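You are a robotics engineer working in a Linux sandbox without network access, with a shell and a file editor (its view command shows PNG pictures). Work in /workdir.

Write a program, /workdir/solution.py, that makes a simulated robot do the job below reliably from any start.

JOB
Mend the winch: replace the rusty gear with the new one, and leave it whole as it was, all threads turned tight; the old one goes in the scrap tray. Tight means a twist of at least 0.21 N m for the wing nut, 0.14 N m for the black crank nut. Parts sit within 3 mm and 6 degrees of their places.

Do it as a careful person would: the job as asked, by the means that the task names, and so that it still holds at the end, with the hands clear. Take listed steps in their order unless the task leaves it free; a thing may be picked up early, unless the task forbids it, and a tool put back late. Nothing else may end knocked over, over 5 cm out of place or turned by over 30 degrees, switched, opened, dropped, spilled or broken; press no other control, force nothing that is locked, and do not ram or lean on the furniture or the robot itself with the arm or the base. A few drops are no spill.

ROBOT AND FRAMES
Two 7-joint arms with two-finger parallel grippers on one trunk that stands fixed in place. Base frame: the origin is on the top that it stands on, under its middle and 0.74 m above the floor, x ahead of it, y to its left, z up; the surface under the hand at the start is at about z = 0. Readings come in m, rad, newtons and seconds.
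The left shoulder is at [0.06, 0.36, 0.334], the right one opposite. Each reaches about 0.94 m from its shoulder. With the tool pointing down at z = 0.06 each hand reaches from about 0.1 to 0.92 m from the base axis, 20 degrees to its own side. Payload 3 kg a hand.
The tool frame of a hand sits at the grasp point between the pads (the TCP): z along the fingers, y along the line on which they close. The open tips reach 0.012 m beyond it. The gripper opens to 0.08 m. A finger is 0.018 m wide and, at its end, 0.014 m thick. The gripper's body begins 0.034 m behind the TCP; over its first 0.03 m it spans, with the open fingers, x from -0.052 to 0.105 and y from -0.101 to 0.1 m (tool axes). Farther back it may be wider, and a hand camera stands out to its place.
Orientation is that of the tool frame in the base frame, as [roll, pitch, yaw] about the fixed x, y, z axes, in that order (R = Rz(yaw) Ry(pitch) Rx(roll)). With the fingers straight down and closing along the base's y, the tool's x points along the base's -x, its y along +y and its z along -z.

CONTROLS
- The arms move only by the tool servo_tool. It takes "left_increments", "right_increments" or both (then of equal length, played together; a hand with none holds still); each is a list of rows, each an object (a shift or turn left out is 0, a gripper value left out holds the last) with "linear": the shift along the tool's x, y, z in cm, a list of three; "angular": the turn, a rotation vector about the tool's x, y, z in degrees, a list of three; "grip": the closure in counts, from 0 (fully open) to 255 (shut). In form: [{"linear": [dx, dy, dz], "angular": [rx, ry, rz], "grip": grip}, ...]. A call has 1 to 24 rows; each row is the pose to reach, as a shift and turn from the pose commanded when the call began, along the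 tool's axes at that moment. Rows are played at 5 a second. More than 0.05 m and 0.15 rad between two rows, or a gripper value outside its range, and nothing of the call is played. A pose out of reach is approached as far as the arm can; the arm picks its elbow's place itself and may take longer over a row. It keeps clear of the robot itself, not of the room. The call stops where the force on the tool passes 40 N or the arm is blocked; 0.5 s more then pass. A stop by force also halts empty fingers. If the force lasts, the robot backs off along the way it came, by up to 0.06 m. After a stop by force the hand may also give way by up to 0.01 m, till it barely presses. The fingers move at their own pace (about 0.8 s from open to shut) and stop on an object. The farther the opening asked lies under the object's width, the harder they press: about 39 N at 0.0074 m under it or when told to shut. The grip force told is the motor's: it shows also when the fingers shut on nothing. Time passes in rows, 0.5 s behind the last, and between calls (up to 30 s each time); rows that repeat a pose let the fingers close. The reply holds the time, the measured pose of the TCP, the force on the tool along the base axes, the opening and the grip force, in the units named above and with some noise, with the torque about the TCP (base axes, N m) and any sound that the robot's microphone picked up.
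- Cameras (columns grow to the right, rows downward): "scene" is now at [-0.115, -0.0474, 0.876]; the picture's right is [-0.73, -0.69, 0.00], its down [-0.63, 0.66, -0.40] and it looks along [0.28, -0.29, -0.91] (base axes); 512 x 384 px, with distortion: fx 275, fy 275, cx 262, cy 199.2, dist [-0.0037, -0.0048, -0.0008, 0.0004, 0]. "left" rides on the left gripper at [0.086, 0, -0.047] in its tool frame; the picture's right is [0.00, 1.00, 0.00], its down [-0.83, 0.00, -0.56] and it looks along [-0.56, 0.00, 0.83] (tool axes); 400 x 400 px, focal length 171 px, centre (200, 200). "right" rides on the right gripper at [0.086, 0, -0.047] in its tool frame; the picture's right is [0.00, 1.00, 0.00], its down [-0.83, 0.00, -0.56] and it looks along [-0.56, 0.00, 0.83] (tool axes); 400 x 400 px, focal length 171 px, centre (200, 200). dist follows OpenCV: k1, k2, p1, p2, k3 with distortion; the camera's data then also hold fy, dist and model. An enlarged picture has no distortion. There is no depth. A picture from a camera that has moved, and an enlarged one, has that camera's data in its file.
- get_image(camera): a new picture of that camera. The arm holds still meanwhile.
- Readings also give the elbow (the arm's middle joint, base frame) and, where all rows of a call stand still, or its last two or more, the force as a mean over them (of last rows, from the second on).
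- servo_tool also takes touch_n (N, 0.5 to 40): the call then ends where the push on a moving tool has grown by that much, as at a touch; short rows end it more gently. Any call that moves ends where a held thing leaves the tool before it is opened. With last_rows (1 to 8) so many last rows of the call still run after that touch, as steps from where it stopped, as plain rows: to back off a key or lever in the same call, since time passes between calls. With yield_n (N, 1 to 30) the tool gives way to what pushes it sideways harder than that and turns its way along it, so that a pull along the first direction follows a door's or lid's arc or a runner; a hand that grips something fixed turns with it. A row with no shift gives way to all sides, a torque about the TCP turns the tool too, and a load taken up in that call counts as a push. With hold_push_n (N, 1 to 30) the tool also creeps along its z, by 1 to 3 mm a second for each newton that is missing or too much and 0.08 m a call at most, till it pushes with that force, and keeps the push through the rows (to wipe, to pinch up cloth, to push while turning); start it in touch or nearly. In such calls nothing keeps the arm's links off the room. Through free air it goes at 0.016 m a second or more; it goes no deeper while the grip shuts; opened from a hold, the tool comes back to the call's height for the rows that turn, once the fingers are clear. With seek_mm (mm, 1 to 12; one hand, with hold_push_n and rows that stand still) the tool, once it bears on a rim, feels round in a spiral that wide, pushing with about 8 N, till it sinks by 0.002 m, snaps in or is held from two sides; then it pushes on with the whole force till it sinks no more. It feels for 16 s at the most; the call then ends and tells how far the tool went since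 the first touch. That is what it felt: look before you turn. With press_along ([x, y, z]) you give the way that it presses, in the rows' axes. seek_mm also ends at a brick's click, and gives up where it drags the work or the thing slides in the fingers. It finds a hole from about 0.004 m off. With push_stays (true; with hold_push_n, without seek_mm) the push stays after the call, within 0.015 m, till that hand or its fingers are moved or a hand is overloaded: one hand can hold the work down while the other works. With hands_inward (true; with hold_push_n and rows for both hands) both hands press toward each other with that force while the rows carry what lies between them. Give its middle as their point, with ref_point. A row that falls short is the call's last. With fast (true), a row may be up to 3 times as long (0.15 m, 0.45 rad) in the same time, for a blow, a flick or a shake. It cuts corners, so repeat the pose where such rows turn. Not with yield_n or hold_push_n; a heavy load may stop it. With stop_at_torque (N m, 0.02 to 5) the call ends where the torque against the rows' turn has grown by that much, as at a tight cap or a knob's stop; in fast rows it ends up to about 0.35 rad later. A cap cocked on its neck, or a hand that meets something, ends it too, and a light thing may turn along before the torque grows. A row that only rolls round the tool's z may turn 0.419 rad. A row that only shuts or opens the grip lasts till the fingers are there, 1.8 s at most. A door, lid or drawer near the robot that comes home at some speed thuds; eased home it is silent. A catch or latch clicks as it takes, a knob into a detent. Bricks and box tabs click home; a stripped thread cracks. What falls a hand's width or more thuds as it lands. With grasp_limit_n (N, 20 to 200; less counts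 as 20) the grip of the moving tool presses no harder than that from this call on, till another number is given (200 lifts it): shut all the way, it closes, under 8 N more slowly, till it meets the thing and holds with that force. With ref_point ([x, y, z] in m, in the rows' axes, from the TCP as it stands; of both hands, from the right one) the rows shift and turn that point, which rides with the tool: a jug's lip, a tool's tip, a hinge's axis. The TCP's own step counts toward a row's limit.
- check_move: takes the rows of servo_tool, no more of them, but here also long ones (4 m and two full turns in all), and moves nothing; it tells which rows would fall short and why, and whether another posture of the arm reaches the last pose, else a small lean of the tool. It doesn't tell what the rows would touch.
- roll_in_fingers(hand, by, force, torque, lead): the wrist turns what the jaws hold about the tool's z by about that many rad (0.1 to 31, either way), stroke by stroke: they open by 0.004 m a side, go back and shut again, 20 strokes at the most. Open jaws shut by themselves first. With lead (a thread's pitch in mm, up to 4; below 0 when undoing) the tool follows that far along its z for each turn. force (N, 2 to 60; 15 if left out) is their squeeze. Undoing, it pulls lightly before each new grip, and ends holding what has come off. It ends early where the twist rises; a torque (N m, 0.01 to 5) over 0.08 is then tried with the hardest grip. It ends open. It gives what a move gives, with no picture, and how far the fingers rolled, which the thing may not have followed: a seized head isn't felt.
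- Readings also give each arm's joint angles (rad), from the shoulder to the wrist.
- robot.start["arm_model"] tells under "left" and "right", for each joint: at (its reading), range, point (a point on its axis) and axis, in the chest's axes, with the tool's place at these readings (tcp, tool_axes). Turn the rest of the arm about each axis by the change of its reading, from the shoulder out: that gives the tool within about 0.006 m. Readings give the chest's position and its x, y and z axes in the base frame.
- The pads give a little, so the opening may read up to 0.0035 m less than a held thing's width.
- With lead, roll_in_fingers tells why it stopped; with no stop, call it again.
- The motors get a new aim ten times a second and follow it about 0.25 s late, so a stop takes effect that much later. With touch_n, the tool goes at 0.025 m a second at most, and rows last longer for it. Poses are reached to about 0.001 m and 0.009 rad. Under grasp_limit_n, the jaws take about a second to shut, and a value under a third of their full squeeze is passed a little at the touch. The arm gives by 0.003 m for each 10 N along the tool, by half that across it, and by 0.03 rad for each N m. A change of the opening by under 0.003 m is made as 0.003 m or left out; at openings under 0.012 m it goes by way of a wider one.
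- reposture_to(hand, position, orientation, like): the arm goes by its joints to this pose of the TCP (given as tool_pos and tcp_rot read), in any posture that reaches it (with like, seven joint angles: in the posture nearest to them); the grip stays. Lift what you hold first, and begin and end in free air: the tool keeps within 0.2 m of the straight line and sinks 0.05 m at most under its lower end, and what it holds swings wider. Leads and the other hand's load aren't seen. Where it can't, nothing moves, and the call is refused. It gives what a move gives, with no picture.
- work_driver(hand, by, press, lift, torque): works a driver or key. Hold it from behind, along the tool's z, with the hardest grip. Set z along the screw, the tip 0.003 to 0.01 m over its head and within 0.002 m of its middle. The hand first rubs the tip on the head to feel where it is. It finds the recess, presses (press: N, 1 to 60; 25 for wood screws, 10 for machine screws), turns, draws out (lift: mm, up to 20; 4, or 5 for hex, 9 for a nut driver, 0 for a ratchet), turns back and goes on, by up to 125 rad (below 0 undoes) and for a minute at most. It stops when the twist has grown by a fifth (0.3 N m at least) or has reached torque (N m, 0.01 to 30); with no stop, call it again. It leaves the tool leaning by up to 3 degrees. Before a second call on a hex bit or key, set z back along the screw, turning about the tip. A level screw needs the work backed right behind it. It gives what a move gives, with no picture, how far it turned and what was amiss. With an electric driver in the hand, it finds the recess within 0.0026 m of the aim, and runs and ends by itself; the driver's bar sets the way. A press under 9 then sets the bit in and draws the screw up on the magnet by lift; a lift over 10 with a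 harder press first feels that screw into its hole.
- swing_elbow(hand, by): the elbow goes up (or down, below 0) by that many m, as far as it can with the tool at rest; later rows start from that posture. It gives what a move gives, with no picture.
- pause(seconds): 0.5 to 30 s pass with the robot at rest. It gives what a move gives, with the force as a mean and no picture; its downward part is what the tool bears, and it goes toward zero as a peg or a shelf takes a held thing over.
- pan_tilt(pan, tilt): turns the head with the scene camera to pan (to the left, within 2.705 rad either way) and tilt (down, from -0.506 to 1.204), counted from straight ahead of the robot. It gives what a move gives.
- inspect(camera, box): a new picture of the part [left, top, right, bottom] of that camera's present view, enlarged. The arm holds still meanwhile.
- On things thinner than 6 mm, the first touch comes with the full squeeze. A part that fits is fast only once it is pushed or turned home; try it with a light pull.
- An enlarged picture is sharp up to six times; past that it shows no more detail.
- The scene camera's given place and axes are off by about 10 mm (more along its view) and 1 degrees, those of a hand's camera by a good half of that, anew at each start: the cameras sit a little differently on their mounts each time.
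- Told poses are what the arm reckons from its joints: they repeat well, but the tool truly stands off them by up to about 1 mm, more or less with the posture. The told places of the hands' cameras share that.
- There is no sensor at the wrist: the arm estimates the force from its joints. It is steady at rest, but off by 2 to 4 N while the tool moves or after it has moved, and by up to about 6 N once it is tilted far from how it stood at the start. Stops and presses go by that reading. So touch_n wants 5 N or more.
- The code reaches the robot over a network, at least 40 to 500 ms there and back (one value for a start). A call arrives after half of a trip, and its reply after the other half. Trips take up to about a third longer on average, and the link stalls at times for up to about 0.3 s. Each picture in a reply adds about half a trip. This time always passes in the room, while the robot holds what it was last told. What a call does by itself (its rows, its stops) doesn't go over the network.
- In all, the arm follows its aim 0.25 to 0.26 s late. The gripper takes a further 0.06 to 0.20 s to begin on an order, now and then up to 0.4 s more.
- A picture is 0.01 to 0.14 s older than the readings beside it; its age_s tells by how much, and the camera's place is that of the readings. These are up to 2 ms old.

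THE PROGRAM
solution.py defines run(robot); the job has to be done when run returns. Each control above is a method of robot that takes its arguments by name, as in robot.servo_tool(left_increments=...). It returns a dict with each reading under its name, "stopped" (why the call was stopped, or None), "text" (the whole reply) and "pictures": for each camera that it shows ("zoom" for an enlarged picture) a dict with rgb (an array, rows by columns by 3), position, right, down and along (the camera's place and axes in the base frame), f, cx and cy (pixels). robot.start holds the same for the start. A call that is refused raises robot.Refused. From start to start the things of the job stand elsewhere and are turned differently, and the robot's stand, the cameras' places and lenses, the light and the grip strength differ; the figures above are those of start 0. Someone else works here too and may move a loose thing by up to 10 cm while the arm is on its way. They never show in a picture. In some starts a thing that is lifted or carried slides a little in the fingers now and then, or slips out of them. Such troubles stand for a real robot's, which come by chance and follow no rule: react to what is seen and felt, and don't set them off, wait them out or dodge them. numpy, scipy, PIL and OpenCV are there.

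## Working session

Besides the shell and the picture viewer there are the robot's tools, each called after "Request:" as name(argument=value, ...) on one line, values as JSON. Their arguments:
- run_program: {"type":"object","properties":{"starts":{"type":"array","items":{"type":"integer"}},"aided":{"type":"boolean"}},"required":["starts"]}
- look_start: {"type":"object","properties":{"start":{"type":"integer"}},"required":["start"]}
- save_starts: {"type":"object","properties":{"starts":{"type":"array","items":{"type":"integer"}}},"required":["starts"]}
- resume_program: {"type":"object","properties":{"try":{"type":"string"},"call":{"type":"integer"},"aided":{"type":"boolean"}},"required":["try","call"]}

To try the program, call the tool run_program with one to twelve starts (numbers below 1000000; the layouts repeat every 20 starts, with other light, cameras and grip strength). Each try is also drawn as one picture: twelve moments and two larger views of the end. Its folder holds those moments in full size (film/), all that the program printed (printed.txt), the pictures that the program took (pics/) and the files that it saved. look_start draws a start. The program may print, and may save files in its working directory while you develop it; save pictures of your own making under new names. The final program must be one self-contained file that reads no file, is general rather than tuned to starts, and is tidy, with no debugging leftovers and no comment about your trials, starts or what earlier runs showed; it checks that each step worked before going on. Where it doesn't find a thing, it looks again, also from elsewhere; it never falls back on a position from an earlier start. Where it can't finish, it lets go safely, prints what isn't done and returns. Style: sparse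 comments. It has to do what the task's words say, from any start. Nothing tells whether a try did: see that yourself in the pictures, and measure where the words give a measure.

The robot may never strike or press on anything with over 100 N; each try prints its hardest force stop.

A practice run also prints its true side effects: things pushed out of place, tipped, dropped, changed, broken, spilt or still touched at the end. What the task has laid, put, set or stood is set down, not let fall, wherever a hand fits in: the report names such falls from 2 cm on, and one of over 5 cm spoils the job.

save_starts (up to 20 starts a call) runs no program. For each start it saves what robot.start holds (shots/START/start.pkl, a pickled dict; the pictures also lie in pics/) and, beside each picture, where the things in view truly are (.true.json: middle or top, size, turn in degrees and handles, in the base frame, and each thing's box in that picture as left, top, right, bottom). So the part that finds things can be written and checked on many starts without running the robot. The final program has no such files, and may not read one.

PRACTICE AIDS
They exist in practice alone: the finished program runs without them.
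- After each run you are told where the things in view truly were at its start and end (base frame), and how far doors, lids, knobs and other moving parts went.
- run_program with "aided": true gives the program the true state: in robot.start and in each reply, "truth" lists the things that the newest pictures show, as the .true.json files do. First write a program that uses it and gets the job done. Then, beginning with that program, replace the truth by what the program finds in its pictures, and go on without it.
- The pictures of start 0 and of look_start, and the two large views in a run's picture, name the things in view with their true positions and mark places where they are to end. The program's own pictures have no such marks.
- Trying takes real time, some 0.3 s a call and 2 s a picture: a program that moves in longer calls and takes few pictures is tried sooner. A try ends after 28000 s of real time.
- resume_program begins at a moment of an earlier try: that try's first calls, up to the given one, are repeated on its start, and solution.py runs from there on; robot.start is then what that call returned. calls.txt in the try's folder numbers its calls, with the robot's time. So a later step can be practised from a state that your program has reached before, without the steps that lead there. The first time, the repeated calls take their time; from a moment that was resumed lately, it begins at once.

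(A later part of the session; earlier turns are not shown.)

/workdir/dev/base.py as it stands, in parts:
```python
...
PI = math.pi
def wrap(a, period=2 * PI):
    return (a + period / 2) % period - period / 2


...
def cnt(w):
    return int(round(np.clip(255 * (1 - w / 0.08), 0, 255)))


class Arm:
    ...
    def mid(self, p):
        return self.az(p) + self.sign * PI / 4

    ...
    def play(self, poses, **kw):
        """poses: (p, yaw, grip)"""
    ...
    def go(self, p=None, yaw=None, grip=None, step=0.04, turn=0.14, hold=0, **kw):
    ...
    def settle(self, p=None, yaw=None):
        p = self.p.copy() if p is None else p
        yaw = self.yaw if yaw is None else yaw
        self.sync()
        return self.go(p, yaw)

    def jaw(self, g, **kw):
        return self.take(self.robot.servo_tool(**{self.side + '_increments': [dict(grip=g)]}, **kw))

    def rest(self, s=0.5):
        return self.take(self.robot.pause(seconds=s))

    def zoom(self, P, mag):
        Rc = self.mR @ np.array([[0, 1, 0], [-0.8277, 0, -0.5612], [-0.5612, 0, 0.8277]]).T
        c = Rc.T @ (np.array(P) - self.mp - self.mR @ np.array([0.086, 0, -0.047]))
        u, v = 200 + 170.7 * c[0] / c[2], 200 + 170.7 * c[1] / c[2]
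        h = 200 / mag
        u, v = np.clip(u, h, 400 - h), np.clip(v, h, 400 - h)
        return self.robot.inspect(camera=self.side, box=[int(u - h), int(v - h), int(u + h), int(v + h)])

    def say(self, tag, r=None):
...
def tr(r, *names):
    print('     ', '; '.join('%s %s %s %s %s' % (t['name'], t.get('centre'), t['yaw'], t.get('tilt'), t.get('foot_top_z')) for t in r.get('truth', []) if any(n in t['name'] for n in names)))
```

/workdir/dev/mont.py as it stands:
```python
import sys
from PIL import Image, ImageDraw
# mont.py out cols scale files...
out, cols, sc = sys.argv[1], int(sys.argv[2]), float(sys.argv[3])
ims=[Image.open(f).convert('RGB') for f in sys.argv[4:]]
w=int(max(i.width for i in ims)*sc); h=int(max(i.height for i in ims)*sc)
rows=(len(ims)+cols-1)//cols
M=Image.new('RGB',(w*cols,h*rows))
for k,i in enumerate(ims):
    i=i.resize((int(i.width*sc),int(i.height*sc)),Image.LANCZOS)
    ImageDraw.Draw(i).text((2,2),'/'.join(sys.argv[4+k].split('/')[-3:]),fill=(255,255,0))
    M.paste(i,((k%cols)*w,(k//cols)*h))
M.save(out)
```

```bash
cd /workdir; cat dev/base.py > solution.py; cat >> solution.py <<'EOF'

def twist(A, opening):
    A.rest(0.5); a = A.t[2]; ya = A.myaw
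    A.jaw(cnt(opening))
    A.rest(0.5); b = A.t[2]; yb = A.myaw
    return round(a - b, 2), round(math.degrees(yb - ya), 2)

def put(A, spot, z, opening, yaw=None):
    A.go(np.r_[A.p[:2], max(A.p[2], 0.16)])
    A.go(np.r_[spot[:2], A.p[2]], yaw)
    A.go(spot + (z + 0.01) * Z)
    A.say('set', A.go(spot + (z - 0.006) * Z, step=0.004, touch_n=6))
    A.say('open', A.jaw(cnt(opening)))
    tr(A.last, 'nut', 'crank', 'plate')
    A.go(spot + (z + 0.05) * Z)

def unwing(A, wn, y0, mode):
    m = A.mid(wn)
    y = y0 if mode == 'tips' else y0 + PI / 2
    y = m - PI / 2 + wrap(y - (m - PI / 2) + 0.6, PI) - 0.6
    z = 0.0785 if mode == 'tips' else 0.0812
    A.go(np.r_[A.p[:2], 0.16])
    A.go(wn + 0.16 * Z, y, grip=cnt(0.042))
    A.go(wn + z * Z, step=0.02)
    A.say('settle', A.settle())
    A.say('grip', A.jaw(255))
    A.zoom(A.mp, 4)
    hi = m + PI / 2
    for k in range(4):
        A.say('loosen', A.go(yaw=A.yaw + 0.1))
        tr(A.last, 'wing', 'frame')
    for k in range(16):
        A.go(yaw=hi, turn=0.41)
        A.say('turn')
        z = A.mp[2]
        A.say('pull', A.go(wn + (z + 0.0035) * Z))
        tr(A.last, 'wing', 'frame')
        if A.mp[2] > z + 0.0018:
            break
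        A.go(wn + z * Z)
        A.jaw(cnt(0.042))
        A.go(yaw=hi - PI, turn=0.41)
        A.jaw(255)
    A.go(A.p + 0.01 * Z)
    tr(A.zoom(A.mp, 4), 'wing')

def run(robot):
    A = Arm(robot, 'right')
    w = np.array([0.3372, 0.196, 0.0])
    yaw = math.radians(-95)
    ex = np.array([math.cos(yaw), math.sin(yaw), 0])
    nut = np.array([0.3345, 0.167, 0])
    y0 = yaw + math.pi / 2
    A.go(nut + 0.16 * Z)
    A.go(yaw=y0, turn=0.41)
    put(A, np.array([0.2, 0.19, 0]), 0.014, 0.045)
    A.zoom([0.2, 0.19, 0.01], 4)
    A.go(np.r_[A.p[:2], 0.16])
    A.go(nut + 0.16 * Z)
    A.zoom(nut + 0.09 * Z, 3)
    A.say('down', A.go(nut + 0.099 * Z, step=0.02))
    A.say('grip', A.jaw(255))
    A.say('up', A.go(nut + 0.125 * Z, step=0.005))
    tr(A.zoom(A.mp, 2), 'crank', 'rusty')
    put(A, np.array([0.2, 0.04, 0]), 0.016, 0.045)
    A.go(yaw=y0 + 1.57)
    tr(A.zoom([0.24, 0.04, 0.02], 2.5), 'crank')
    unwing(A, w - 0.076 * ex, y0, 'tips')
    put(A, np.array([0.2, 0.14, 0]), 0.0205, 0.045)
    A.zoom([0.2, 0.14, 0.01], 6)
    unwing(A, w + 0.076 * ex, y0, 'faces')
    put(A, np.array([0.2, 0.09, 0]), 0.023, 0.045)
    A.zoom([0.2, 0.09, 0.01], 6)
    A.go(np.r_[A.p[:2], 0.16])
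EOF
```

```text
(no output)
```

Request:
resume_program(try="runs/007_start5", call=77, aided=true)

```text
start 5: the program ran to its end; ended at 365 s after 176 calls; force stops 2, the hardest at 40 N; side effects: none; picture: runs/010_start5/film.png
truly, at the start (base frame, m): winch frame middle [0.337, 0.196, 0.055], turned -95.0 degrees; new gear middle [0.358, 0.058, 0.044], turned 88.0 degrees; winch cover plate middle [0.337, 0.196, 0.06], turned -95.0 degrees; winch crank middle [0.37, 0.164, 0.106], turned -95.0 degrees; wing nut middle [0.343, 0.272, 0.067], turned -95.0 degrees; wing nut middle [0.331, 0.12, 0.067], turned -95.0 degrees; black crank nut middle [0.334, 0.167, 0.108], turned -95.0 degrees; rusty gear middle [0.335, 0.167, 0.056], turned -95.0 degrees; winch scrap top [0.291, -0.176, 0.004], turned -85.0 degrees; leaflet middle [0.557, 0.156, 0.133], turned -86.0 degrees; oil can middle [0.63, 0.58, 0.093], turned -75.0 degrees; wire brush middle [0.62, -0.32, 0.02], turned -98.0 degrees
truly, at the end (base frame, m): winch frame middle [0.336, 0.195, 0.055], turned -94.0 degrees; new gear middle [0.358, 0.058, 0.044], turned 88.0 degrees; winch cover plate middle [0.336, 0.195, 0.06], turned -93.0 degrees; winch crank middle [0.235, 0.038, 0.024], turned -95.0 degrees; wing nut middle [0.199, 0.14, 0.01], turned -64.0 degrees; wing nut middle [0.331, 0.119, 0.071], turned 39.0 degrees; black crank nut middle [0.201, 0.191, 0.008], turned -78.0 degrees; rusty gear middle [0.334, 0.167, 0.056], turned -22.0 degrees; scrap tray middle [0.291, -0.176, 0.018], turned -85.0 degrees; leaflet middle [0.557, 0.156, 0.133], turned -86.0 degrees; oil can middle [0.63, 0.58, 0.093], turned -75.0 degrees
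] -64.0 0 [0.0, 0.019]; wing nut [0.331, 0.12, 0.07] 100.0 0 [0.061, 0.08]
turn t 339.2 p [332.4 120.7  87. ] e [1.8 0.4 0.5] yaw 195.9 e 0.32 f [ 4.8  0.9 -1. ] tq [ 0.28 -0.42 -0.03] w 0.0319 q3 -0.34 q7 -2.57  ['stops so far: 1, the hardest at 40 N']
pull t 340.1 p [330.5 120.3  87.1] e [-0.1  0.  -3.4] yaw 196.0 e 0.38 f [ 2.4  3.7 -8.5] tq [ 0.46 -0.25 -0.07] w 0.0319 q3 -0.34 q7 -2.56  ['stops so far: 1, the hardest at 40 N']
      winch frame [0.335, 0.196, 0.055] -94.0 0 [0.0, 0.11]; wing nut [0.199, 0.14, 0.01] -64.0 0 [0.0, 0.019]; wing nut [0.329, 0.12, 0.071] -79.0 0 [0.061, 0.08]
turn t 345.9 p [328.5 118.6  90.6] e [0.  0.1 0.6] yaw 195.3 e -0.31 f [-0.2 -0.3  1.8] tq [ 0.03 -0.07 -0.15] w 0.0022 q3 -0.35 q7 -2.55  ['stops so far: 2, the hardest at 40 N']
pull t 346.7 p [328.6 118.7  90.6] e [-2.  -1.6 -3.5] yaw 195.5 e -0.13 f [-3.5 -3.3 -5.1] tq [-0.11 -0.23 -0.14] w 0.0022 q3 -0.35 q7 -2.55  ['stops so far: 2, the hardest at 40 N']
      winch frame [0.335, 0.196, 0.055] -94.0 0 [0.0, 0.11]; wing nut [0.199, 0.14, 0.01] -64.0 0 [0.0, 0.019]; wing nut [0.331, 0.12, 0.071] 18.0 0 [0.061, 0.08]
turn t 354.0 p [330.8 120.6  91.7] e [0. 0. 0.] yaw 60.7 e 0.00 f [-2.1 -1.5  0.9] tq [ 0.03 -0.23 -0.05] w 0.0 q3 -0.77 q7 -0.46 stopped in row 3 (right hand): the held thing left the tool; the commanded pose is now the measured one ['stops so far: 2, the hardest at 40 N']
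pull t 354.8 p [330.8 120.4  95.1] e [ 0.2  0.1 -0.1] yaw 60.6 e -0.11 f [-0.2 -0.5 -0.7] tq [ 0.1  -0.11 -0.2 ] w 0.0 q3 -0.77 q7 -0.45  ['stops so far: 2, the hardest at 40 N']
      winch frame [0.336, 0.195, 0.055] -94.0 0 [0.0, 0.11]; wing nut [0.199, 0.14, 0.01] -64.0 0 [0.0, 0.019]; wing nut [0.331, 0.119, 0.071] 39.0 0 [0.061, 0.08]
      wing nut [0.199, 0.14, 0.01] -64.0 0 [0.0, 0.019]; wing nut [0.331, 0.119, 0.071] 39.0 0 [0.061, 0.08]
set t 361.3 p [199.7  90.1  16.7] e [-0.3  0.1 -0.3] yaw 60.5 e -0.17 f [-0.1 -0.9  0.9] tq [ 0.04 -0.28 -0.05] w 0.0 q3 -0.55 q7 -0.41  ['stops so far: 2, the hardest at 40 N']
open t 362.7 p [199.7  90.   16.7] e [-0.3  0.  -0.3] yaw 60.5 e -0.17 f [-0.1 -0.8  0.9] tq [ 0.03 -0.28 -0.06] w 0.045 q3 -0.55 q7 -0.41  ['stops so far: 2, the hardest at 40 N']
      winch cover plate [0.336, 0.195, 0.06] -93.0 0 [0.054, 0.066]; winch crank [0.235, 0.038, 0.024] -95.0 0 [0.0, 0.048]; wing nut [0.199, 0.14, 0.01] -64.0 0 [0.0, 0.019]; wing nut [0.331, 0.119, 0.071] 39.0 0 [0.061, 0.08]; black crank nut [0.201, 0.191, 0.008] -78.0 0 [0.0, 0.016]
```

```bash
cd /workdir/runs/010_start5; cut -c1-230 printed.txt | sed 's/winch frame \[0.337, 0.196, 0.055\] -95.0 0 \[0.0, 0.11\]; //; s/wing nut \[0.331, 0.12, 0.067\] -95.0 0 \[0.058, 0.077\]//; s/wing nut \[0.199, 0.14, 0.01\] -64.0 0 \[0.0, 0.019\]//' | head -100; cd pics;  python3 /workdir/dev/mont.py /tmp/a.png 4 1.2 $(ls *zoom.png | tail -12)
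```

```text
set t 133.2 p [200.7 190.3  16.2] e [0. 0. 0.] yaw -4.8 e 0.00 f [-0.1 -0.5  0.9] tq [ 0.01 -0.11 -0.09] w 0.0281 q3 0.16 q7 1.56 stopped in row 4 (right hand): the force on the tool changed by as much as was asked; the commanded 
open t 134.3 p [200.7 190.2  16. ] e [ 0.  -0.1 -0.2] yaw -4.8 e 0.00 f [ 0.5 -0.3  0.2] tq [ 0.14 -0.04 -0.01] w 0.0451 q3 0.16 q7 1.56  
      winch cover plate [0.337, 0.196, 0.06] -95.0 0 [0.054, 0.066]; winch crank [0.37, 0.165, 0.105] -93.0 4 [0.078, 0.133]; wing nut [0.343, 0.272, 0.067] -95.0 0 [0.058, 0.077]; wing nut [0.331, 0.12, 0.067] -95.0 0 [0.058, 0.0
down t 139.7 p [334.3 166.5  99.2] e [-0.2 -0.5  0.2] yaw -4.9 e -0.11 f [ 0.8 -0.3  0.5] tq [-0.02 -0.2   0.04] w 0.0451 q3 0.16 q7 1.27  
grip t 141.0 p [334.1 166.6  99.3] e [-0.4 -0.4  0.3] yaw -4.9 e -0.11 f [ 0.  -0.1  0.7] tq [ 0.13 -0.23 -0.03] w 0.0283 q3 0.16 q7 1.27  
up t 142.8 p [333.7 166.3 125.4] e [-0.8 -0.7  0.4] yaw -4.9 e -0.11 f [ 0.5 -1.1 -1.4] tq [-0.01  0.01 -0.13] w 0.0283 q3 0.17 q7 1.26  
      winch crank [0.37, 0.164, 0.132] -95.0 4 [0.104, 0.159]; black crank nut [0.201, 0.19, 0.008] -78.0 0 [0.0, 0.016]; rusty gear [0.334, 0.167, 0.056] -95.0 0 [0.012, 0.099]
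set t 148.3 p [199.2  40.6  20.1] e [0. 0. 0.] yaw -5.0 e 0.00 f [-0.2 -0.3 -0.8] tq [ 0.   -0.05  0.02] w 0.0283 q3 0.12 q7 1.55 stopped in row 3 (right hand): the force on the tool changed by as much as was asked; the commanded 
open t 149.3 p [199.2  40.7  20.1] e [0.  0.1 0. ] yaw -5.0 e 0.00 f [-0.2 -0.8  0.6] tq [-0.03 -0.1  -0.08] w 0.0454 q3 0.12 q7 1.55  
      winch cover plate [0.337, 0.196, 0.06] -95.0 0 [0.054, 0.066]; winch crank [0.235, 0.038, 0.024] -95.0 0 [0.0, 0.048]; wing nut [0.343, 0.272, 0.067] -95.0 0 [0.058, 0.077]; wing nut [0.331, 0.12, 0.067] -95.0 0 [0.058, 0.07
      winch crank [0.235, 0.038, 0.024] -95.0 0 [0.0, 0.048]; black crank nut [0.201, 0.19, 0.008] -78.0 0 [0.0, 0.016]
settle t 160.7 p [343.5 271.1  77.7] e [-0.3 -0.6 -0.8] yaw -5.3 e -0.31 f [ 0.9 -0.7 -0.2] tq [ 0.06 -0.08 -0.11] w 0.0422 q3 0.33 q7 1.43  
grip t 162.2 p [344.  271.3  78.7] e [ 0.2 -0.4  0.2] yaw -5.2 e -0.19 f [-0.8 -0.5 -0.4] tq [ 0.41 -0.14 -0.18] w 0.0322 q3 0.33 q7 1.43  
loosen t 163.2 p [344.  271.4  78.7] e [ 0.2 -0.3  0.2] yaw 0.6 e -0.12 f [-0.4  3.  -1.2] tq [-0.17 -0.35 -0.1 ] w 0.0322 q3 0.34 q7 1.33  
      wing nut [0.343, 0.271, 0.068] -89.0 0 [0.058, 0.077]; 
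loosen t 164.0 p [344.  271.4  78.8] e [ 0.2 -0.3  0.3] yaw 6.4 e -0.07 f [-0.1 -2.3  1.4] tq [-0.29 -0.15 -0.28] w 0.0322 q3 0.36 q7 1.24  
      wing nut [0.343, 0.271, 0.068] -83.0 0 [0.058, 0.077]; 
loosen t 164.8 p [344.  271.5  78.8] e [ 0.2 -0.2  0.3] yaw 11.9 e -0.29 f [-0.2 -2.4  0. ] tq [ 0.34 -0.12  0.09] w 0.0322 q3 0.38 q7 1.16  
      wing nut [0.343, 0.271, 0.068] -78.0 0 [0.058, 0.077]; 
loosen t 165.7 p [343.9 271.6  78.8] e [ 0.1 -0.1  0.3] yaw 17.7 e -0.24 f [-0.2 -0.7 -0.7] tq [ 0.09 -0.24 -0.15] w 0.0322 q3 0.39 q7 1.06  
      wing nut [0.343, 0.271, 0.068] -72.0 0 [0.058, 0.077]; 
turn t 167.9 p [342.6 271.1  79.6] e [-1.2 -0.6  1.1] yaw 201.1 e 0.28 f [-3.1 -2.1  2.3] tq [ 0.21 -0.17 -0.17] w 0.0322 q3 0.89 q7 -1.88  
pull t 168.7 p [342.6 271.1  79.6] e [-1.2 -0.6 -3.5] yaw 201.0 e 0.16 f [-1.8  3.  -6. ] tq [ 0.05 -0.25 -0.15] w 0.0322 q3 0.89 q7 -1.88  
      wing nut [0.343, 0.271, 0.068] 111.0 0 [0.059, 0.078]; 
turn t 176.8 p [342.6 271.2  79.9] e [-1.2 -0.5  0.3] yaw 201.1 e 0.28 f [-3.2 -2.  -0.7] tq [ 0.27  0.02 -0.07] w 0.0322 q3 0.88 q7 -1.89  
pull t 177.6 p [342.6 271.1  79.9] e [-1.2 -0.6 -3.5] yaw 201.1 e 0.28 f [-1.7  2.4 -7.1] tq [ 0.04 -0.09 -0.05] w 0.0322 q3 0.88 q7 -1.89  
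      wing nut [0.343, 0.271, 0.069] -68.0 0 [0.059, 0.078]; 
turn t 185.5 p [342.8 271.1  80.4] e [-1.  -0.6  0.5] yaw 201.1 e 0.34 f [-2.5 -2.6 -0.5] tq [ 0.2  -0.22 -0.05] w 0.0322 q3 0.88 q7 -1.89  
pull t 186.4 p [342.8 271.1  80.4] e [-1.  -0.6 -3.5] yaw 201.2 e 0.39 f [-1.4  1.9 -7.6] tq [ 0.22 -0.21 -0.07] w 0.0322 q3 0.88 q7 -1.89  
      wing nut [0.343, 0.271, 0.069] 112.0 0 [0.06, 0.079]; 
turn t 193.8 p [342.5 271.   81.1] e [-1.3 -0.7  0.7] yaw 201.1 e 0.28 f [-1.  -2.8  0.4] tq [ 0.16 -0.08  0.1 ] w 0.0322 q3 0.90 q7 -1.88  
pull t 194.7 p [342.5 271.   81.1] e [-1.3 -0.7 -3.5] yaw 201.0 e 0.22 f [-0.5  1.5 -8.4] tq [ 0.25 -0.07  0.17] w 0.0322 q3 0.90 q7 -1.88  
      wing nut [0.343, 0.271, 0.07] -67.0 0 [0.06, 0.079]; 
turn t 202.7 p [343.2 271.2  81.1] e [-0.6 -0.5  0. ] yaw 200.8 e -0.01 f [ 1.3  0.3 -2.3] tq [ 0.07  0.04 -0.16] w 0.0322 q3 0.90 q7 -1.88  
pull t 203.5 p [343.2 271.2  81.1] e [-0.6 -0.5 -3.5] yaw 200.6 e -0.18 f [ 2.1  3.3 -8.7] tq [ 0.11  0.01 -0.18] w 0.0322 q3 0.90 q7 -1.88  
      wing nut [0.343, 0.271, 0.07] 113.0 0 [0.061, 0.08]; 
turn t 210.8 p [342.9 271.2  81.7] e [-0.9 -0.5  0.6] yaw 201.1 e 0.28 f [-2.3 -3.1  0.3] tq [ 0.16 -0.14 -0.07] w 0.0322 q3 0.91 q7 -1.88  
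pull t 211.6 p [342.9 271.2  81.8] e [-0.9 -0.5 -3.4] yaw 201.0 e 0.16 f [-1.7  1.  -8.4] tq [ 0.21 -0.16 -0.04] w 0.0322 q3 0.91 q7 -1.88  
      wing nut [0.343, 0.271, 0.071] -66.0 0 [0.061, 0.08]; 
turn t 219.7 p [342.5 270.8  82.4] e [-1.3 -0.9  0.7] yaw 201.0 e 0.16 f [-0.2 -1.6  3.2] tq [ 0.19 -0.02 -0.11] w 0.0322 q3 0.90 q7 -1.88  
pull t 220.5 p [342.5 270.8  82.4] e [-1.3 -0.9 -3.5] yaw 200.9 e 0.05 f [ 0.2  2.8 -6. ] tq [ 0.27  0.01 -0.11] w 0.0322 q3 0.90 q7 -1.88  
      wing nut [0.343, 0.271, 0.071] 115.0 0 [0.062, 0.081]; 
turn t 229.2 p [342.9 271.4  82.4] e [-0.9 -0.3  0. ] yaw 201.1 e 0.34 f [-2.1 -0.5 -0.6] tq [ 0.08 -0.27 -0.19] w 0.0319 q3 0.90 q7 -1.88  
pull t 230.1 p [342.9 271.4  82.4] e [-0.9 -0.3 -3.5] yaw 201.1 e 0.34 f [-1.4  2.3 -7. ] tq [ 0.12 -0.29 -0.13] w 0.0319 q3 0.90 q7 -1.88  
      wing nut [0.343, 0.271, 0.072] -64.0 0 [0.062, 0.081]; 
turn t 238.2 p [343.4 271.4  82.8] e [-0.4 -0.3  0.4] yaw 200.6 e -0.18 f [-0.9 -1.4  1.1] tq [ 0.11 -0.22 -0.1 ] w 0.0319 q3 0.92 q7 -1.87  
pull t 239.0 p [343.4 271.4  82.9] e [-0.4 -0.3 -3.4] yaw 200.6 e -0.18 f [ 0.8  2.4 -7.2] tq [ 0.18 -0.26 -0.05] w 0.0319 q3 0.92 q7 -1.87  
      wing nut [0.343, 0.271, 0.072] 115.0 0 [0.063, 0.082]; 
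turn t 246.8 p [342.8 271.2  82.3] e [-1.  -0.5 -0.5] yaw 200.8 e -0.01 f [-3.3 -0.4 -0.9] tq [ 0.14 -0.26 -0.11] w 0.0318 q3 0.92 q7 -1.87  
pull t 247.6 p [342.8 271.2  82.3] e [-1.  -0.5 -3.5] yaw 200.7 e -0.12 f [-2.7  2.1 -7.6] tq [ 0.22 -0.33 -0.09] w 0.0318 q3 0.92 q7 -1.87  
      wing nut [0.343, 0.271, 0.073] -65.0 0 [0.063, 0.082]; 
turn t 255.1 p [343.7 271.4  81.7] e [-0.1 -0.3 -0.6] yaw 200.8 e -0.01 f [-0.2 -0.9 -1.2] tq [ 0.26 -0.23 -0.11] w 0.0318 q3 0.92 q7 -1.87  
pull t 255.9 p [343.6 271.4  81.8] e [-0.2 -0.3 -3.4] yaw 200.8 e -0.01 f [ 3.1  2.1 -7.5] tq [ 0.31 -0.29 -0.05] w 0.0318 q3 0.92 q7 -1.87  
      wing nut [0.343, 0.271, 0.073] 115.0 0 [0.064, 0.083]; 
turn t 263.2 p [343.2 271.6  81.9] e [-0.6 -0.1  0.2] yaw 201.0 e 0.16 f [ 0.4 -1.5  0.7] tq [ 0.13 -0.08  0.02] w 0.0318 q3 0.92 q7 -1.87  
pull t 264.1 p [343.2 271.6  84.6] e [-0.6 -0.1 -0.8] yaw 200.9 e 0.11 f [-0.9 -0.2 -1.5] tq [ 0.03 -0.26 -0.22] w 0.0318 q3 0.92 q7 -1.87  
      wing nut [0.343, 0.272, 0.076] -64.0 0 [0.067, 0.086]; 
      wing nut [0.343, 0.271, 0.086] -64.0 0 [0.077, 0.096]; 
set t 271.0 p [199.  140.2  18.1] e [0. 0. 0.] yaw 200.8 e 0.00 f [1.3 0.  1.3] tq [-0.08  0.08  0.1 ] w 0.0318 q3 0.87 q7 -1.45 stopped in row 4 (right hand): the force on the tool changed by as much as was asked; the commanded p
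open t 272.4 p [199.  140.3  18. ] e [ 0.   0.1 -0.1] yaw 200.8 e -0.00 f [ 1.2 -0.1  1.5] tq [-0.07  0.08  0.09] w 0.0448 q3 0.87 q7 -1.45  
      winch cover plate [0.337, 0.196, 0.06] -95.0 0 [0.054, 0.066]; winch crank [0.235, 0.038, 0.024] -95.0 0 [0.0, 0.048]; ; ; 
settle t 285.8 p [330.2 120.5  81.8] e [-0.4  0.2  0.6] yaw -95.1 e -0.09 f [ 1.1 -0.5 -1.8] tq [-0.01 -0.12 -0.04] w 0.0418 q3 -1.11 q7 2.01  
grip t 287.0 p [330.4 120.4  81.8] e [-0.2  0.1  0.6] yaw -94.9 e 0.08 f [ 1.  -1.7 -0.2] tq [ 0.08 -0.2   0.  ] w 0.0024 q3 -1.11 q7 2.01  
loosen t 288.0 p [330.4 120.4  81.8] e [-0.2  0.1  0.6] yaw -89.6 e -0.32 f [ 2.1  0.3 -1.3] tq [-0.12  0.04 -0.26] w 0.0024 q3 -1.10 q7 1.92  
      ; wing nut [0.33, 0.12, 0.068] -90.0 0 [0.058, 0.077]
loosen t 288.8 p [330.3 120.4  81.8] e [-0.3  0.1  0.6] yaw -83.6 e -0.03 f [ 0.7 -2.4  0.6] tq [ 0.61 -0.21 -0.02] w 0.0024 q3 -1.09 q7 1.82  
      ; wing nut [0.33, 0.12, 0.068] -84.0 0 [0.058, 0.077]
loosen t 289.6 p [330.3 120.4  81.8] e [-0.3  0.1  0.6] yaw -78.1 e -0.26 f [ 0.8 -1.8  0.1] tq [ 0.14  0.02 -0.08] w 0.0024 q3 -1.08 q7 1.74  
      ; wing nut [0.33, 0.12, 0.068] -78.0 0 [0.058, 0.077]
loosen t 290.4 p [330.3 120.4  81.8] e [-0.3  0.1  0.6] yaw -72.3 e -0.20 f [-1.  -0.2 -0.9] tq [ 0.13 -0.18 -0.1 ] w 0.0024 q3 -1.06 q7 1.64  
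      ; wing nut [0.33, 0.12, 0.068] -72.0 0 [0.058, 0.077]
turn t 293.5 p [331.  120.1  82.5] e [ 0.4 -0.2  1.3] yaw 195.9 e 0.27 f [ 1.5 -5.6  1.1] tq [-0.17 -0.12 -0.05] w 0.0024 q3 -0.35 q7 -2.58  
pull t 294.3 p [329.9 119.8  82.7] e [-0.7 -0.5 -3.3] yaw 195.9 e 0.27 f [  2.5   2.  -11.7] tq [ 0.   -0.3  -0.04] w 0.0024 q3 -0.35 q7 -2.57  
      winch frame [0.336, 0.196, 0.055] -95.0 0 [0.0, 0.11]; ; wing nut [0.329, 0.12, 0.068] -164.0 0 [0.059, 0.078]
turn t 302.8 p [332.4 122.6  83.6] e [1.8 2.3 1.1] yaw 193.3 e -2.31 f [ 5.2  6.4 -1.5] tq [ 0.71  0.35 -1.24] w 0.0316 q3 -0.33 q7 -2.56  
pull t 303.6 p [331.5 122.3  85.1] e [ 0.9  2.  -2. ] yaw 193.9 e -1.68 f [  5.    6.3 -12.1] tq [ 0.95  0.18 -0.88] w 0.0316 q3 -0.34 q7 -2.56  
      winch frame [0.331, 0.197, 0.056] -95.0 1 [0.0, 0.112]; ; wing nut [0.324, 0.121, 0.07] -82.0 1 [0.06, 0.08]
turn t 312.3 p [327.3 121.2  84.7] e [-3.3  0.9  1.1] yaw 195.2 e -0.42 f [-7.1 -3.2  2.9] tq [ 0.16 -0.06 -0.3 ] w 0.0319 q3 -0.34 q7 -2.55  
pull t 313.1 p [327.9 121.   84.7] e [-2.7  0.7 -3.5] yaw 195.2 e -0.42 f [-2.6  1.6 -7.8] tq [ 0.2   0.   -0.24] w 0.0319 q3 -0.34 q7 -2.55  
      winch frame [0.333, 0.197, 0.055] -94.0 0 [0.0, 0.11]; ; wing nut [0.328, 0.121, 0.069] 99.0 0 [0.06, 0.079]
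turn t 320.8 p [329.8 120.7  85.7] e [-0.8  0.4  1. ] yaw 195.7 e 0.09 f [-0.6 -2.   2.3] tq [ 0.06 -0.19 -0.02] w 0.0319 q3 -0.34 q7 -2.56  
pull t 321.6 p [329.8 120.6  85.7] e [-0.8  0.3 -3.5] yaw 195.6 e -0.02 f [ 2.2  2.8 -9.6] tq [ 0.15 -0.2  -0.04] w 0.0319 q3 -0.34 q7 -2.56  
      winch frame [0.334, 0.197, 0.055] -94.0 0 [0.0, 0.11]; ; wing nut [0.329, 0.121, 0.07] -81.0 0 [0.06, 0.079]
turn t 330.4 p [331.4 120.5  86.5] e [0.8 0.2 0.8] yaw 195.7 e 0.09 f [0.5 2.2 0.4] tq [ 0.11 -0.1  -0.1 ] w 0.0319 q3 -0.34 q7 -2.57  ['stops so far: 1, the hardest at 40 N']
pull t 331.2 p [331.3 120.4  86.6] e [ 0.7  0.1 -3.4] yaw 195.7 e 0.09 f [ 2.5  5.8 -9.5] tq [ 0.18 -0.11 -0.11] w 0.0319 q3 -0.34 q7 -2.57  ['stops so far: 1, the hardest at 40 N']
      winch frame [0.335, 0.196, 0.055] -93.0 0 [0.0, 0.11]; ; wing nut [0.331, 0.12, 0.07] 100.0 0 [0.061, 0.08]
turn t 339.2 p [332.4 120.7  87. ] e [1.8 0.4 0.5] yaw 195.9 e 0.32 f [ 4.8  0.9 -1. ] tq [ 0.28 -0.42 -0.03] w 0.0319 q3 -0.34 q7 -2.57  ['stops so far: 1, the hardest at 40 N']
pull t 340.1 p [330.5 120.3  87.1] e [-0.1  0.  -3.4] yaw 196.0 e 0.38 f [ 2.4  3.7 -8.5] tq [ 0.46 -0.25 -0.07] w 0.0319 q3 -0.34 q7 -2.56  ['stops so far: 1, the hardest at 40 N']
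      winch frame [0.335, 0.196, 0.055] -94.0 0 [0.0, 0.11]; ; wing nut [0.329, 0.12, 0.071] -79.0 0 [0.061, 0.08]
turn t 345.9 p [328.5 118.6  90.6] e [0.  0.1 0.6] yaw 195.3 e -0.31 f [-0.2 -0.3  1.8] tq [ 0.03 -0.07 -0.15] w 0.0022 q3 -0.35 q7 -2.55  ['stops so far: 2, the hardest at 40 N']
pull t 346.7 p [328.6 118.7  90.6] e [-2.  -1.6 -3.5] yaw 195.5 e -0.13 f [-3.5 -3.3 -5.1] tq [-0.11 -0.23 -0.14] w 0.0022 q3 -0.35 q7 -2.55  ['stops so far: 2, the hardest at 40 N']
      winch frame [0.335, 0.196, 0.055] -94.0 0 [0.0, 0.11]; ; wing nut [0.331, 0.12, 0.071] 18.0 0 [0.061, 0.08]
turn t 354.0 p [330.8 120.6  91.7] e [0. 0. 0.] yaw 60.7 e 0.00 f [-2.1 -1.5  0.9] tq [ 0.03 -0.23 -0.05] w 0.0 q3 -0.77 q7 -0.46 stopped in row 3 (right hand): the held thing left the tool; the commanded pose is now the measured 
pull t 354.8 p [330.8 120.4  95.1] e [ 0.2  0.1 -0.1] yaw 60.6 e -0.11 f [-0.2 -0.5 -0.7] tq [ 0.1  -0.11 -0.2 ] w 0.0 q3 -0.77 q7 -0.45  ['stops so far: 2, the hardest at 40 N']
      winch frame [0.336, 0.195, 0.055] -94.0 0 [0.0, 0.11]; ; wing nut [0.331, 0.119, 0.071] 39.0 0 [0.061, 0.08]
      ; wing nut [0.331, 0.119, 0.071] 39.0 0 [0.061, 0.08]
set t 361.3 p [199.7  90.1  16.7] e [-0.3  0.1 -0.3] yaw 60.5 e -0.17 f [-0.1 -0.9  0.9] tq [ 0.04 -0.28 -0.05] w 0.0 q3 -0.55 q7 -0.41  ['stops so far: 2, the hardest at 40 N']
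open t 362.7 p [199.7  90.   16.7] e [-0.3  0.  -0.3] yaw 60.5 e -0.17 f [-0.1 -0.8  0.9] tq [ 0.03 -0.28 -0.06] w 0.045 q3 -0.55 q7 -0.41  ['stops so far: 2, the hardest at 40 N']
      winch cover plate [0.336, 0.195, 0.06] -93.0 0 [0.054, 0.066]; winch crank [0.235, 0.038, 0.024] -95.0 0 [0.0, 0.048]; ; wing nut [0.331, 0.119, 0.071] 39.0 0 [0.061, 0.08]; b
```

View /tmp/a.png

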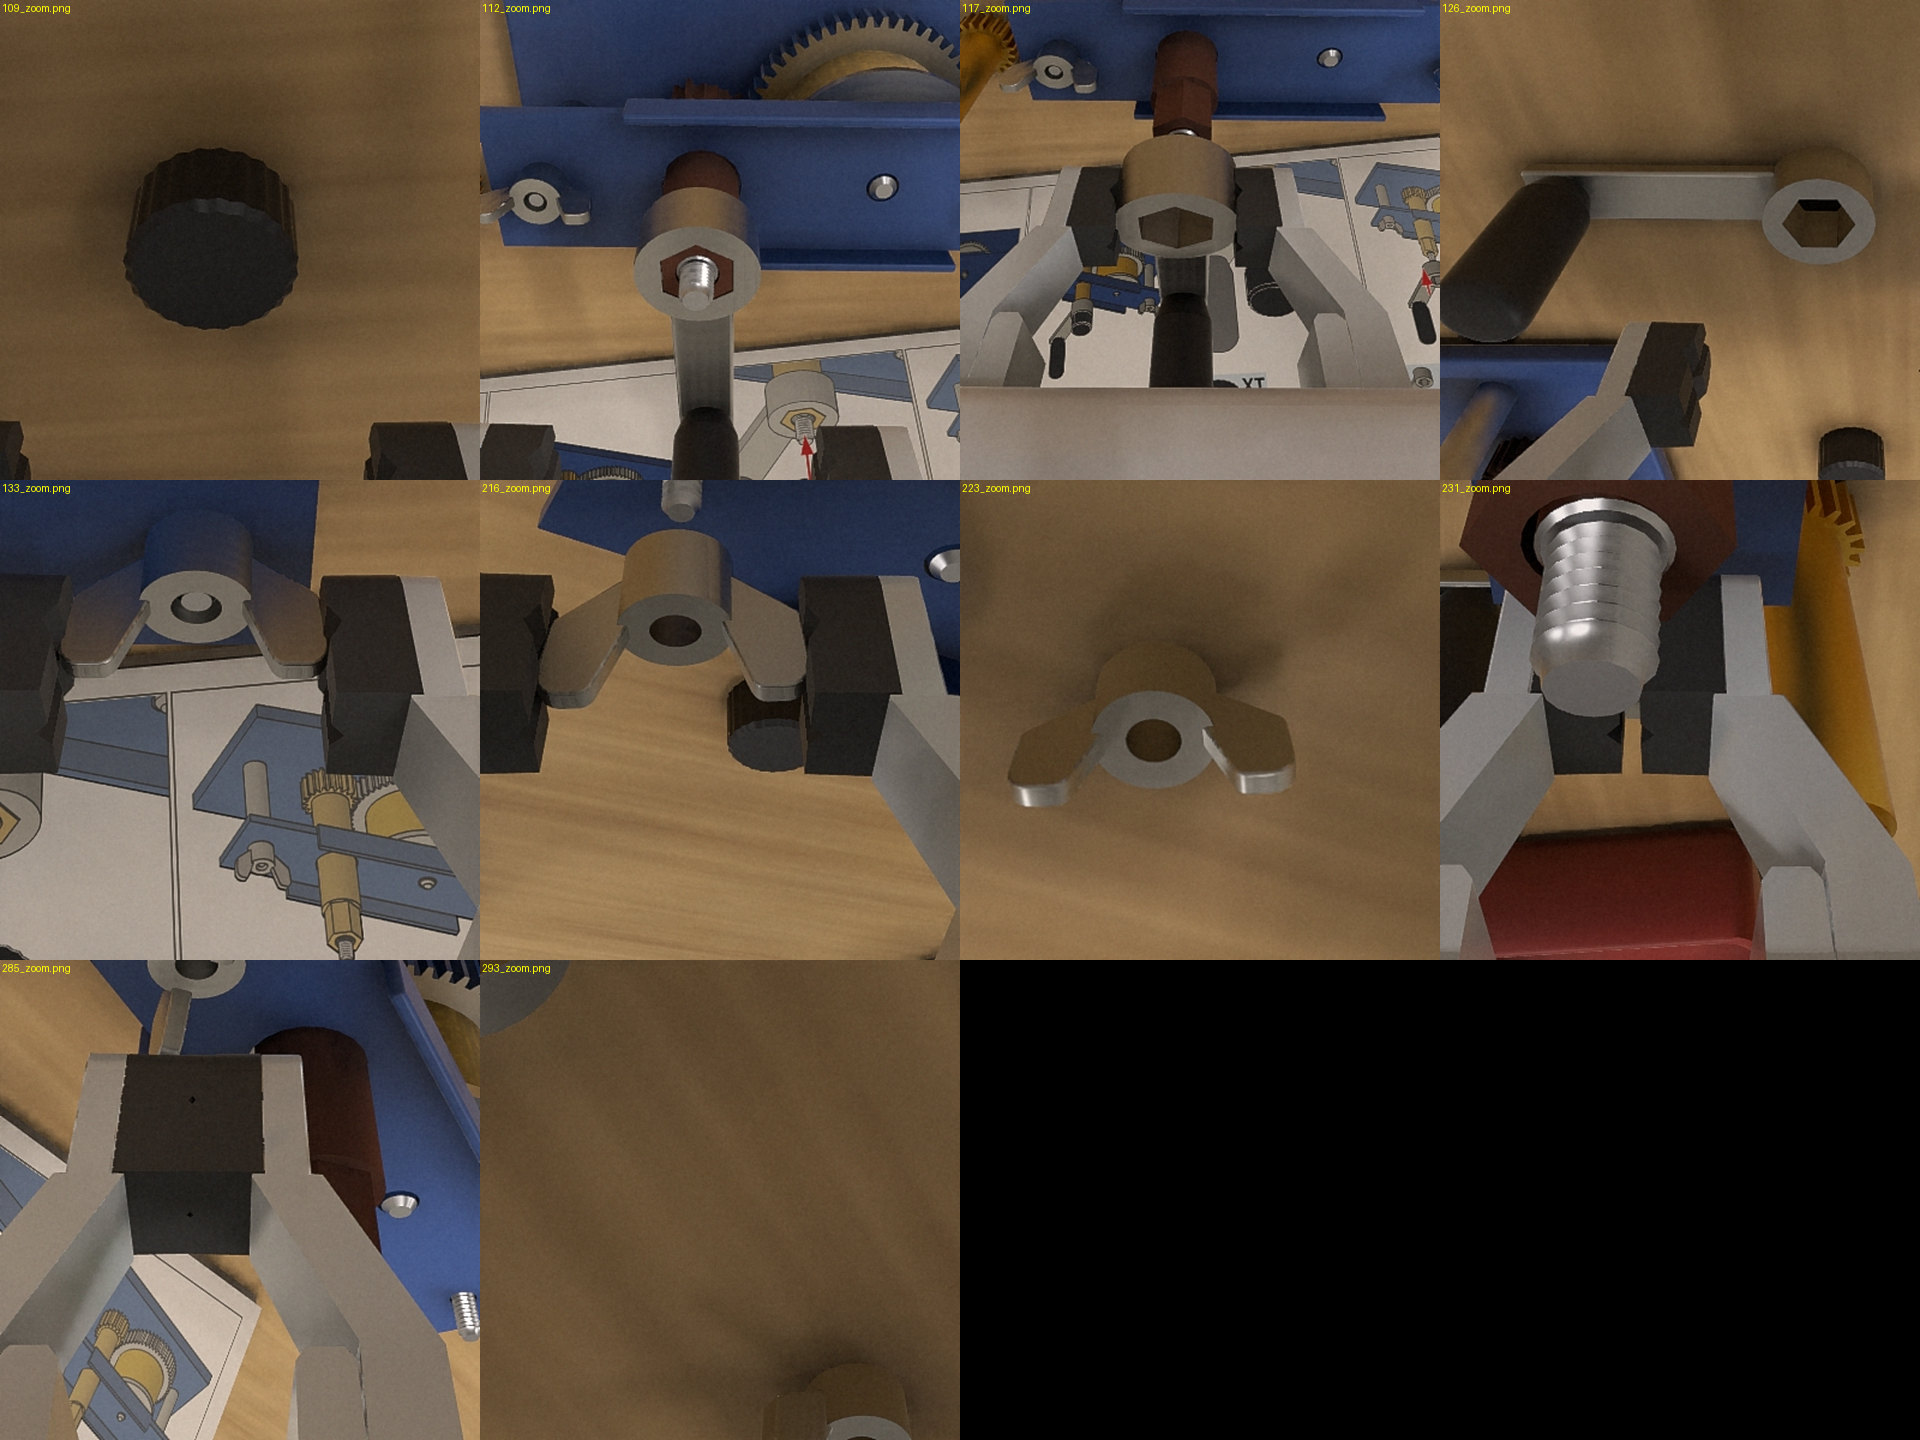

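```bash
cd /workdir; grep -n "27[0-9]\.[0-9] s" runs/010_start5/calls.txt; cat >> dev/base.py <<'EOF'


def twist(A, opening):
    A.rest(0.5); a = A.t[2]; ya = A.myaw
    A.jaw(cnt(opening))
    A.rest(0.5); b = A.t[2]; yb = A.myaw
    return round(float(a - b), 2), round(math.degrees(yb - ya), 2)


def put(A, spot, z, opening, yaw=None, high=0.16):
    A.go(np.r_[A.p[:2], max(A.p[2], high)])
    A.go(np.r_[spot[:2], A.p[2]], yaw)
    A.go(spot + (z + 0.01) * Z)
    A.say('set', A.go(spot + (z - 0.006) * Z, step=0.004, touch_n=6))
    A.say('open', A.jaw(cnt(opening)))
    A.go(spot + (z + 0.05) * Z)


def arc(p, a, b, g=None):
    n = max(1, math.ceil(abs(b - a) / 0.4))
    return [(p, a + (b - a) * k / n, g) for k in range(1, n + 1)]


def thing(A, name, near=None):
    ts = [t for t in A.last['truth'] if t['name'] == name]
    if near is not None:
        ts.sort(key=lambda t: np.linalg.norm(np.array(t['centre'])[:2] - near[:2]))
    return np.array(ts[0]['centre']) * [1, 1, 0], math.radians(ts[0]['yaw'])
EOF
cat dev/base.py > solution.py; cat >> solution.py <<'EOF'

def unwing(A, wn, y0):
    m = A.mid(wn)
    y = y0 + PI / 2
    y = m - PI / 2 + wrap(y - (m - PI / 2) - 1.1, PI) + 1.1
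    z = 0.0815
    A.go(np.r_[A.p[:2], 0.16])
    A.go(wn + 0.16 * Z, y, grip=cnt(0.013))
    A.go(wn + z * Z, step=0.02)
    A.say('settle', A.settle())
    A.say('grip', A.jaw(255))
    hi = m + PI / 2
    rows = []
    for k in range(16):
        p = wn + z * Z
        z += 0.001 * (hi - y) / (2 * PI)
        A.say('stroke', A.play(rows + arc(p, y, hi) + [(wn + (z + 0.0025) * Z, hi, None)]))
        tr(A.last, 'wing', 'frame', 'rusty')
        if A.mp[2] > z + 0.0013:
            break
        y = hi - PI
        p = wn + z * Z
        rows = [(p, hi, None), (p, hi, cnt(0.013)), (p + 0.0095 * Z, hi, None)] + arc(p + 0.0095 * Z, hi, y) + [(p, y, None), (p, y, None), (p, y, 255)]
    A.go(A.p + 0.01 * Z)
    tr(A.zoom(A.mp, 4), 'wing')

def run(robot):
    A = Arm(robot, 'right')
    w = np.array([0.3372, 0.196, 0.0])
    yaw = math.radians(-95)
    ex = np.array([math.cos(yaw), math.sin(yaw), 0])
    y0 = yaw + math.pi / 2
    unwing(A, w + 0.076 * ex, y0)
    put(A, np.array([0.2, 0.09, 0]), 0.0235, 0.02)
    tr(A.zoom([0.2, 0.09, 0.01], 6), 'wing')
    A.go(np.r_[A.p[:2], 0.16])
    g = w - 0.028 * ex
    A.go(g + 0.16 * Z, yaw + PI, grip=cnt(0.07))
    A.zoom(w + 0.05 * Z, 1.5)
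    A.say('down', A.go(g + 0.069 * Z, step=0.01, touch_n=8))
    A.say('grip', A.jaw(255))
    A.rest(0.5); A.say('rest')
    for k in range(4):
        A.say('up', A.go(A.p + 0.02 * Z, step=0.005))
        tr(A.last, 'plate', 'frame', 'rusty')
    A.zoom(A.mp, 1)
    A.go(A.p + 0.02 * Z)
    A.rest(0.5); A.say('rest')
    put(A, np.array([0.3, -0.02, 0]) * 0 + [0.13, 0.1, 0], 0.015, 0.07, yaw + PI, 0.18)
    tr(A.zoom(A.mp - 0.05 * Z, 1), 'plate')
    A.go(np.r_[A.p[:2], 0.18])
    nut = w + 0.029 * ex
    A.go(nut + 0.17 * Z, 0)
    for y in [0, 90, 170]:
        A.go(yaw=math.radians(y), turn=0.41)
        A.zoom(w + 0.03 * Z, 1.5)
        A.zoom(nut + 0.07 * Z, 3.5)
    tr(A.last, 'plate', 'frame', 'rusty')
EOF
```

```text
185:185 271.0 s servo_tool
186:186 272.4 s servo_tool
187:187 273.4 s servo_tool
188:188 273.5 s inspect
189:189 274.7 s servo_tool
190:190 279.4 s servo_tool
```

Request:
resume_program(try="runs/010_start5", call=187, aided=true)

```text
start 5: the program ran to its end; ended at 334 s after 46 calls; force stops 2, the hardest at 50 N; side effects: none; picture: runs/011_start5/film.png
truly, at the start (base frame, m): winch frame middle [0.337, 0.196, 0.055], turned -95.0 degrees; new gear middle [0.358, 0.058, 0.044], turned 88.0 degrees; winch cover plate middle [0.337, 0.196, 0.06], turned -95.0 degrees; winch crank middle [0.37, 0.164, 0.106], turned -95.0 degrees; wing nut middle [0.343, 0.272, 0.067], turned -95.0 degrees; wing nut middle [0.331, 0.12, 0.067], turned -95.0 degrees; black crank nut middle [0.334, 0.167, 0.108], turned -95.0 degrees; rusty gear middle [0.335, 0.167, 0.056], turned -95.0 degrees; winch scrap top [0.291, -0.176, 0.004], turned -85.0 degrees; leaflet middle [0.557, 0.156, 0.133], turned -86.0 degrees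; oil can middle [0.63, 0.58, 0.093], turned -75.0 degrees; wire brush middle [0.62, -0.32, 0.02], turned -98.0 degrees
truly, at the end (base frame, m): winch frame middle [0.314, 0.193, 0.055], turned -94.0 degrees; new gear middle [0.358, 0.058, 0.044], turned 88.0 degrees; winch cover plate middle [0.314, 0.192, 0.06], turned -94.0 degrees; winch crank middle [0.234, 0.038, 0.024], turned -94.0 degrees; wing nut middle [0.32, 0.269, 0.068], turned -164.0 degrees; wing nut middle [0.309, 0.117, 0.068], turned -53.0 degrees; black crank nut middle [0.201, 0.191, 0.008], turned -79.0 degrees; rusty gear middle [0.313, 0.164, 0.056], turned -105.0 degrees; winch scrap top [0.291, -0.176, 0.004], turned -85.0 degrees; leaflet middle [0.557, 0.156, 0.133], turned -86.0 degrees; scrap tray middle [0.291, -0.176, 0.018], turned -85.0 degrees; oil can middle [0.63, 0.58, 0.093], turned -75.0 degrees
 ['stops so far: 2, the hardest at 50 N']
up t 310.1 p [334.7 225.8  96.9] e [0. 0. 0.] yaw 85.3 e 0.00 f [ 0.2  0.1 -0.6] tq [-0.1  -0.22  0.02] w 0.0 q3 0.61 q7 -0.02 stopped in row 5 (right hand): the held thing left the tool; the commanded pose is now the measured one ['stops so far: 2, the hardest at 50 N']
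      winch frame [0.314, 0.193, 0.055] -94.0 0 [0.0, 0.11]; winch cover plate [0.314, 0.192, 0.06] -94.0 0 [0.054, 0.066]; rusty gear [0.313, 0.164, 0.056] -105.0 0 [0.012, 0.099]
up t 311.8 p [334.  225.8 116.4] e [-0.7  0.  -0.5] yaw 85.3 e 0.00 f [-0.2 -0.2 -1.6] tq [ 0.09 -0.25 -0.21] w 0.0 q3 0.62 q7 -0.03  ['stops so far: 2, the hardest at 50 N']
      winch frame [0.314, 0.193, 0.055] -94.0 0 [0.0, 0.11]; winch cover plate [0.314, 0.192, 0.06] -94.0 0 [0.054, 0.066]; rusty gear [0.313, 0.164, 0.056] -105.0 0 [0.012, 0.099]
up t 313.2 p [335.  225.6 136.9] e [ 0.3 -0.2  0. ] yaw 85.3 e -0.00 f [ 0.4  0.2 -2.5] tq [ 0.09 -0.15 -0.3 ] w 0.0 q3 0.64 q7 -0.04  ['stops so far: 2, the hardest at 50 N']
      winch frame [0.314, 0.193, 0.055] -94.0 0 [0.0, 0.11]; winch cover plate [0.314, 0.192, 0.06] -94.0 0 [0.054, 0.066]; rusty gear [0.313, 0.164, 0.056] -105.0 0 [0.012, 0.099]
up t 314.6 p [334.4 225.9 156.7] e [-0.3  0.1 -0.2] yaw 85.3 e -0.00 f [ 0.2 -0.3 -1.9] tq [ 0.14  0.04 -0.29] w 0.0 q3 0.66 q7 -0.06  ['stops so far: 2, the hardest at 50 N']
      winch frame [0.314, 0.193, 0.055] -94.0 0 [0.0, 0.11]; winch cover plate [0.314, 0.192, 0.06] -94.0 0 [0.054, 0.066]; rusty gear [0.313, 0.164, 0.056] -105.0 0 [0.012, 0.099]
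rest t 316.7 p [334.5 225.7 177. ] e [-0.2 -0.1  0.1] yaw 85.3 e 0.00 f [ 0.3 -0.5 -2.5] tq [ 0.04 -0.1  -0.16] w 0.0 q3 0.68 q7 -0.07  ['stops so far: 2, the hardest at 50 N']
set t 322.6 p [129.9  99.9  12.2] e [0. 0. 0.] yaw 84.9 e 0.00 f [ 1.1 -1.1  0.1] tq [ 0.09 -0.04  0.16] w 0.0 q3 0.47 q7 0.53 stopped in row 4 (right hand): the force on the tool changed by as much as was asked; the commanded pose now lies on the row's line, as far along as the tool got ['stops so far: 2, the hardest at 50 N']
open t 324.0 p [129.8  99.8  12.3] e [-0.1 -0.1  0.1] yaw 84.9 e 0.00 f [ 1.1 -1.2 -0.1] tq [ 0.06 -0.06  0.14] w 0.0702 q3 0.47 q7 0.53  ['stops so far: 2, the hardest at 50 N']
      winch cover plate [0.314, 0.192, 0.06] -94.0 0 [0.054, 0.066]
      winch frame [0.314, 0.193, 0.055] -94.0 0 [0.0, 0.11]; winch cover plate [0.314, 0.192, 0.06] -94.0 0 [0.054, 0.066]; rusty gear [0.313, 0.164, 0.056] -105.0 0 [0.012, 0.099]
```

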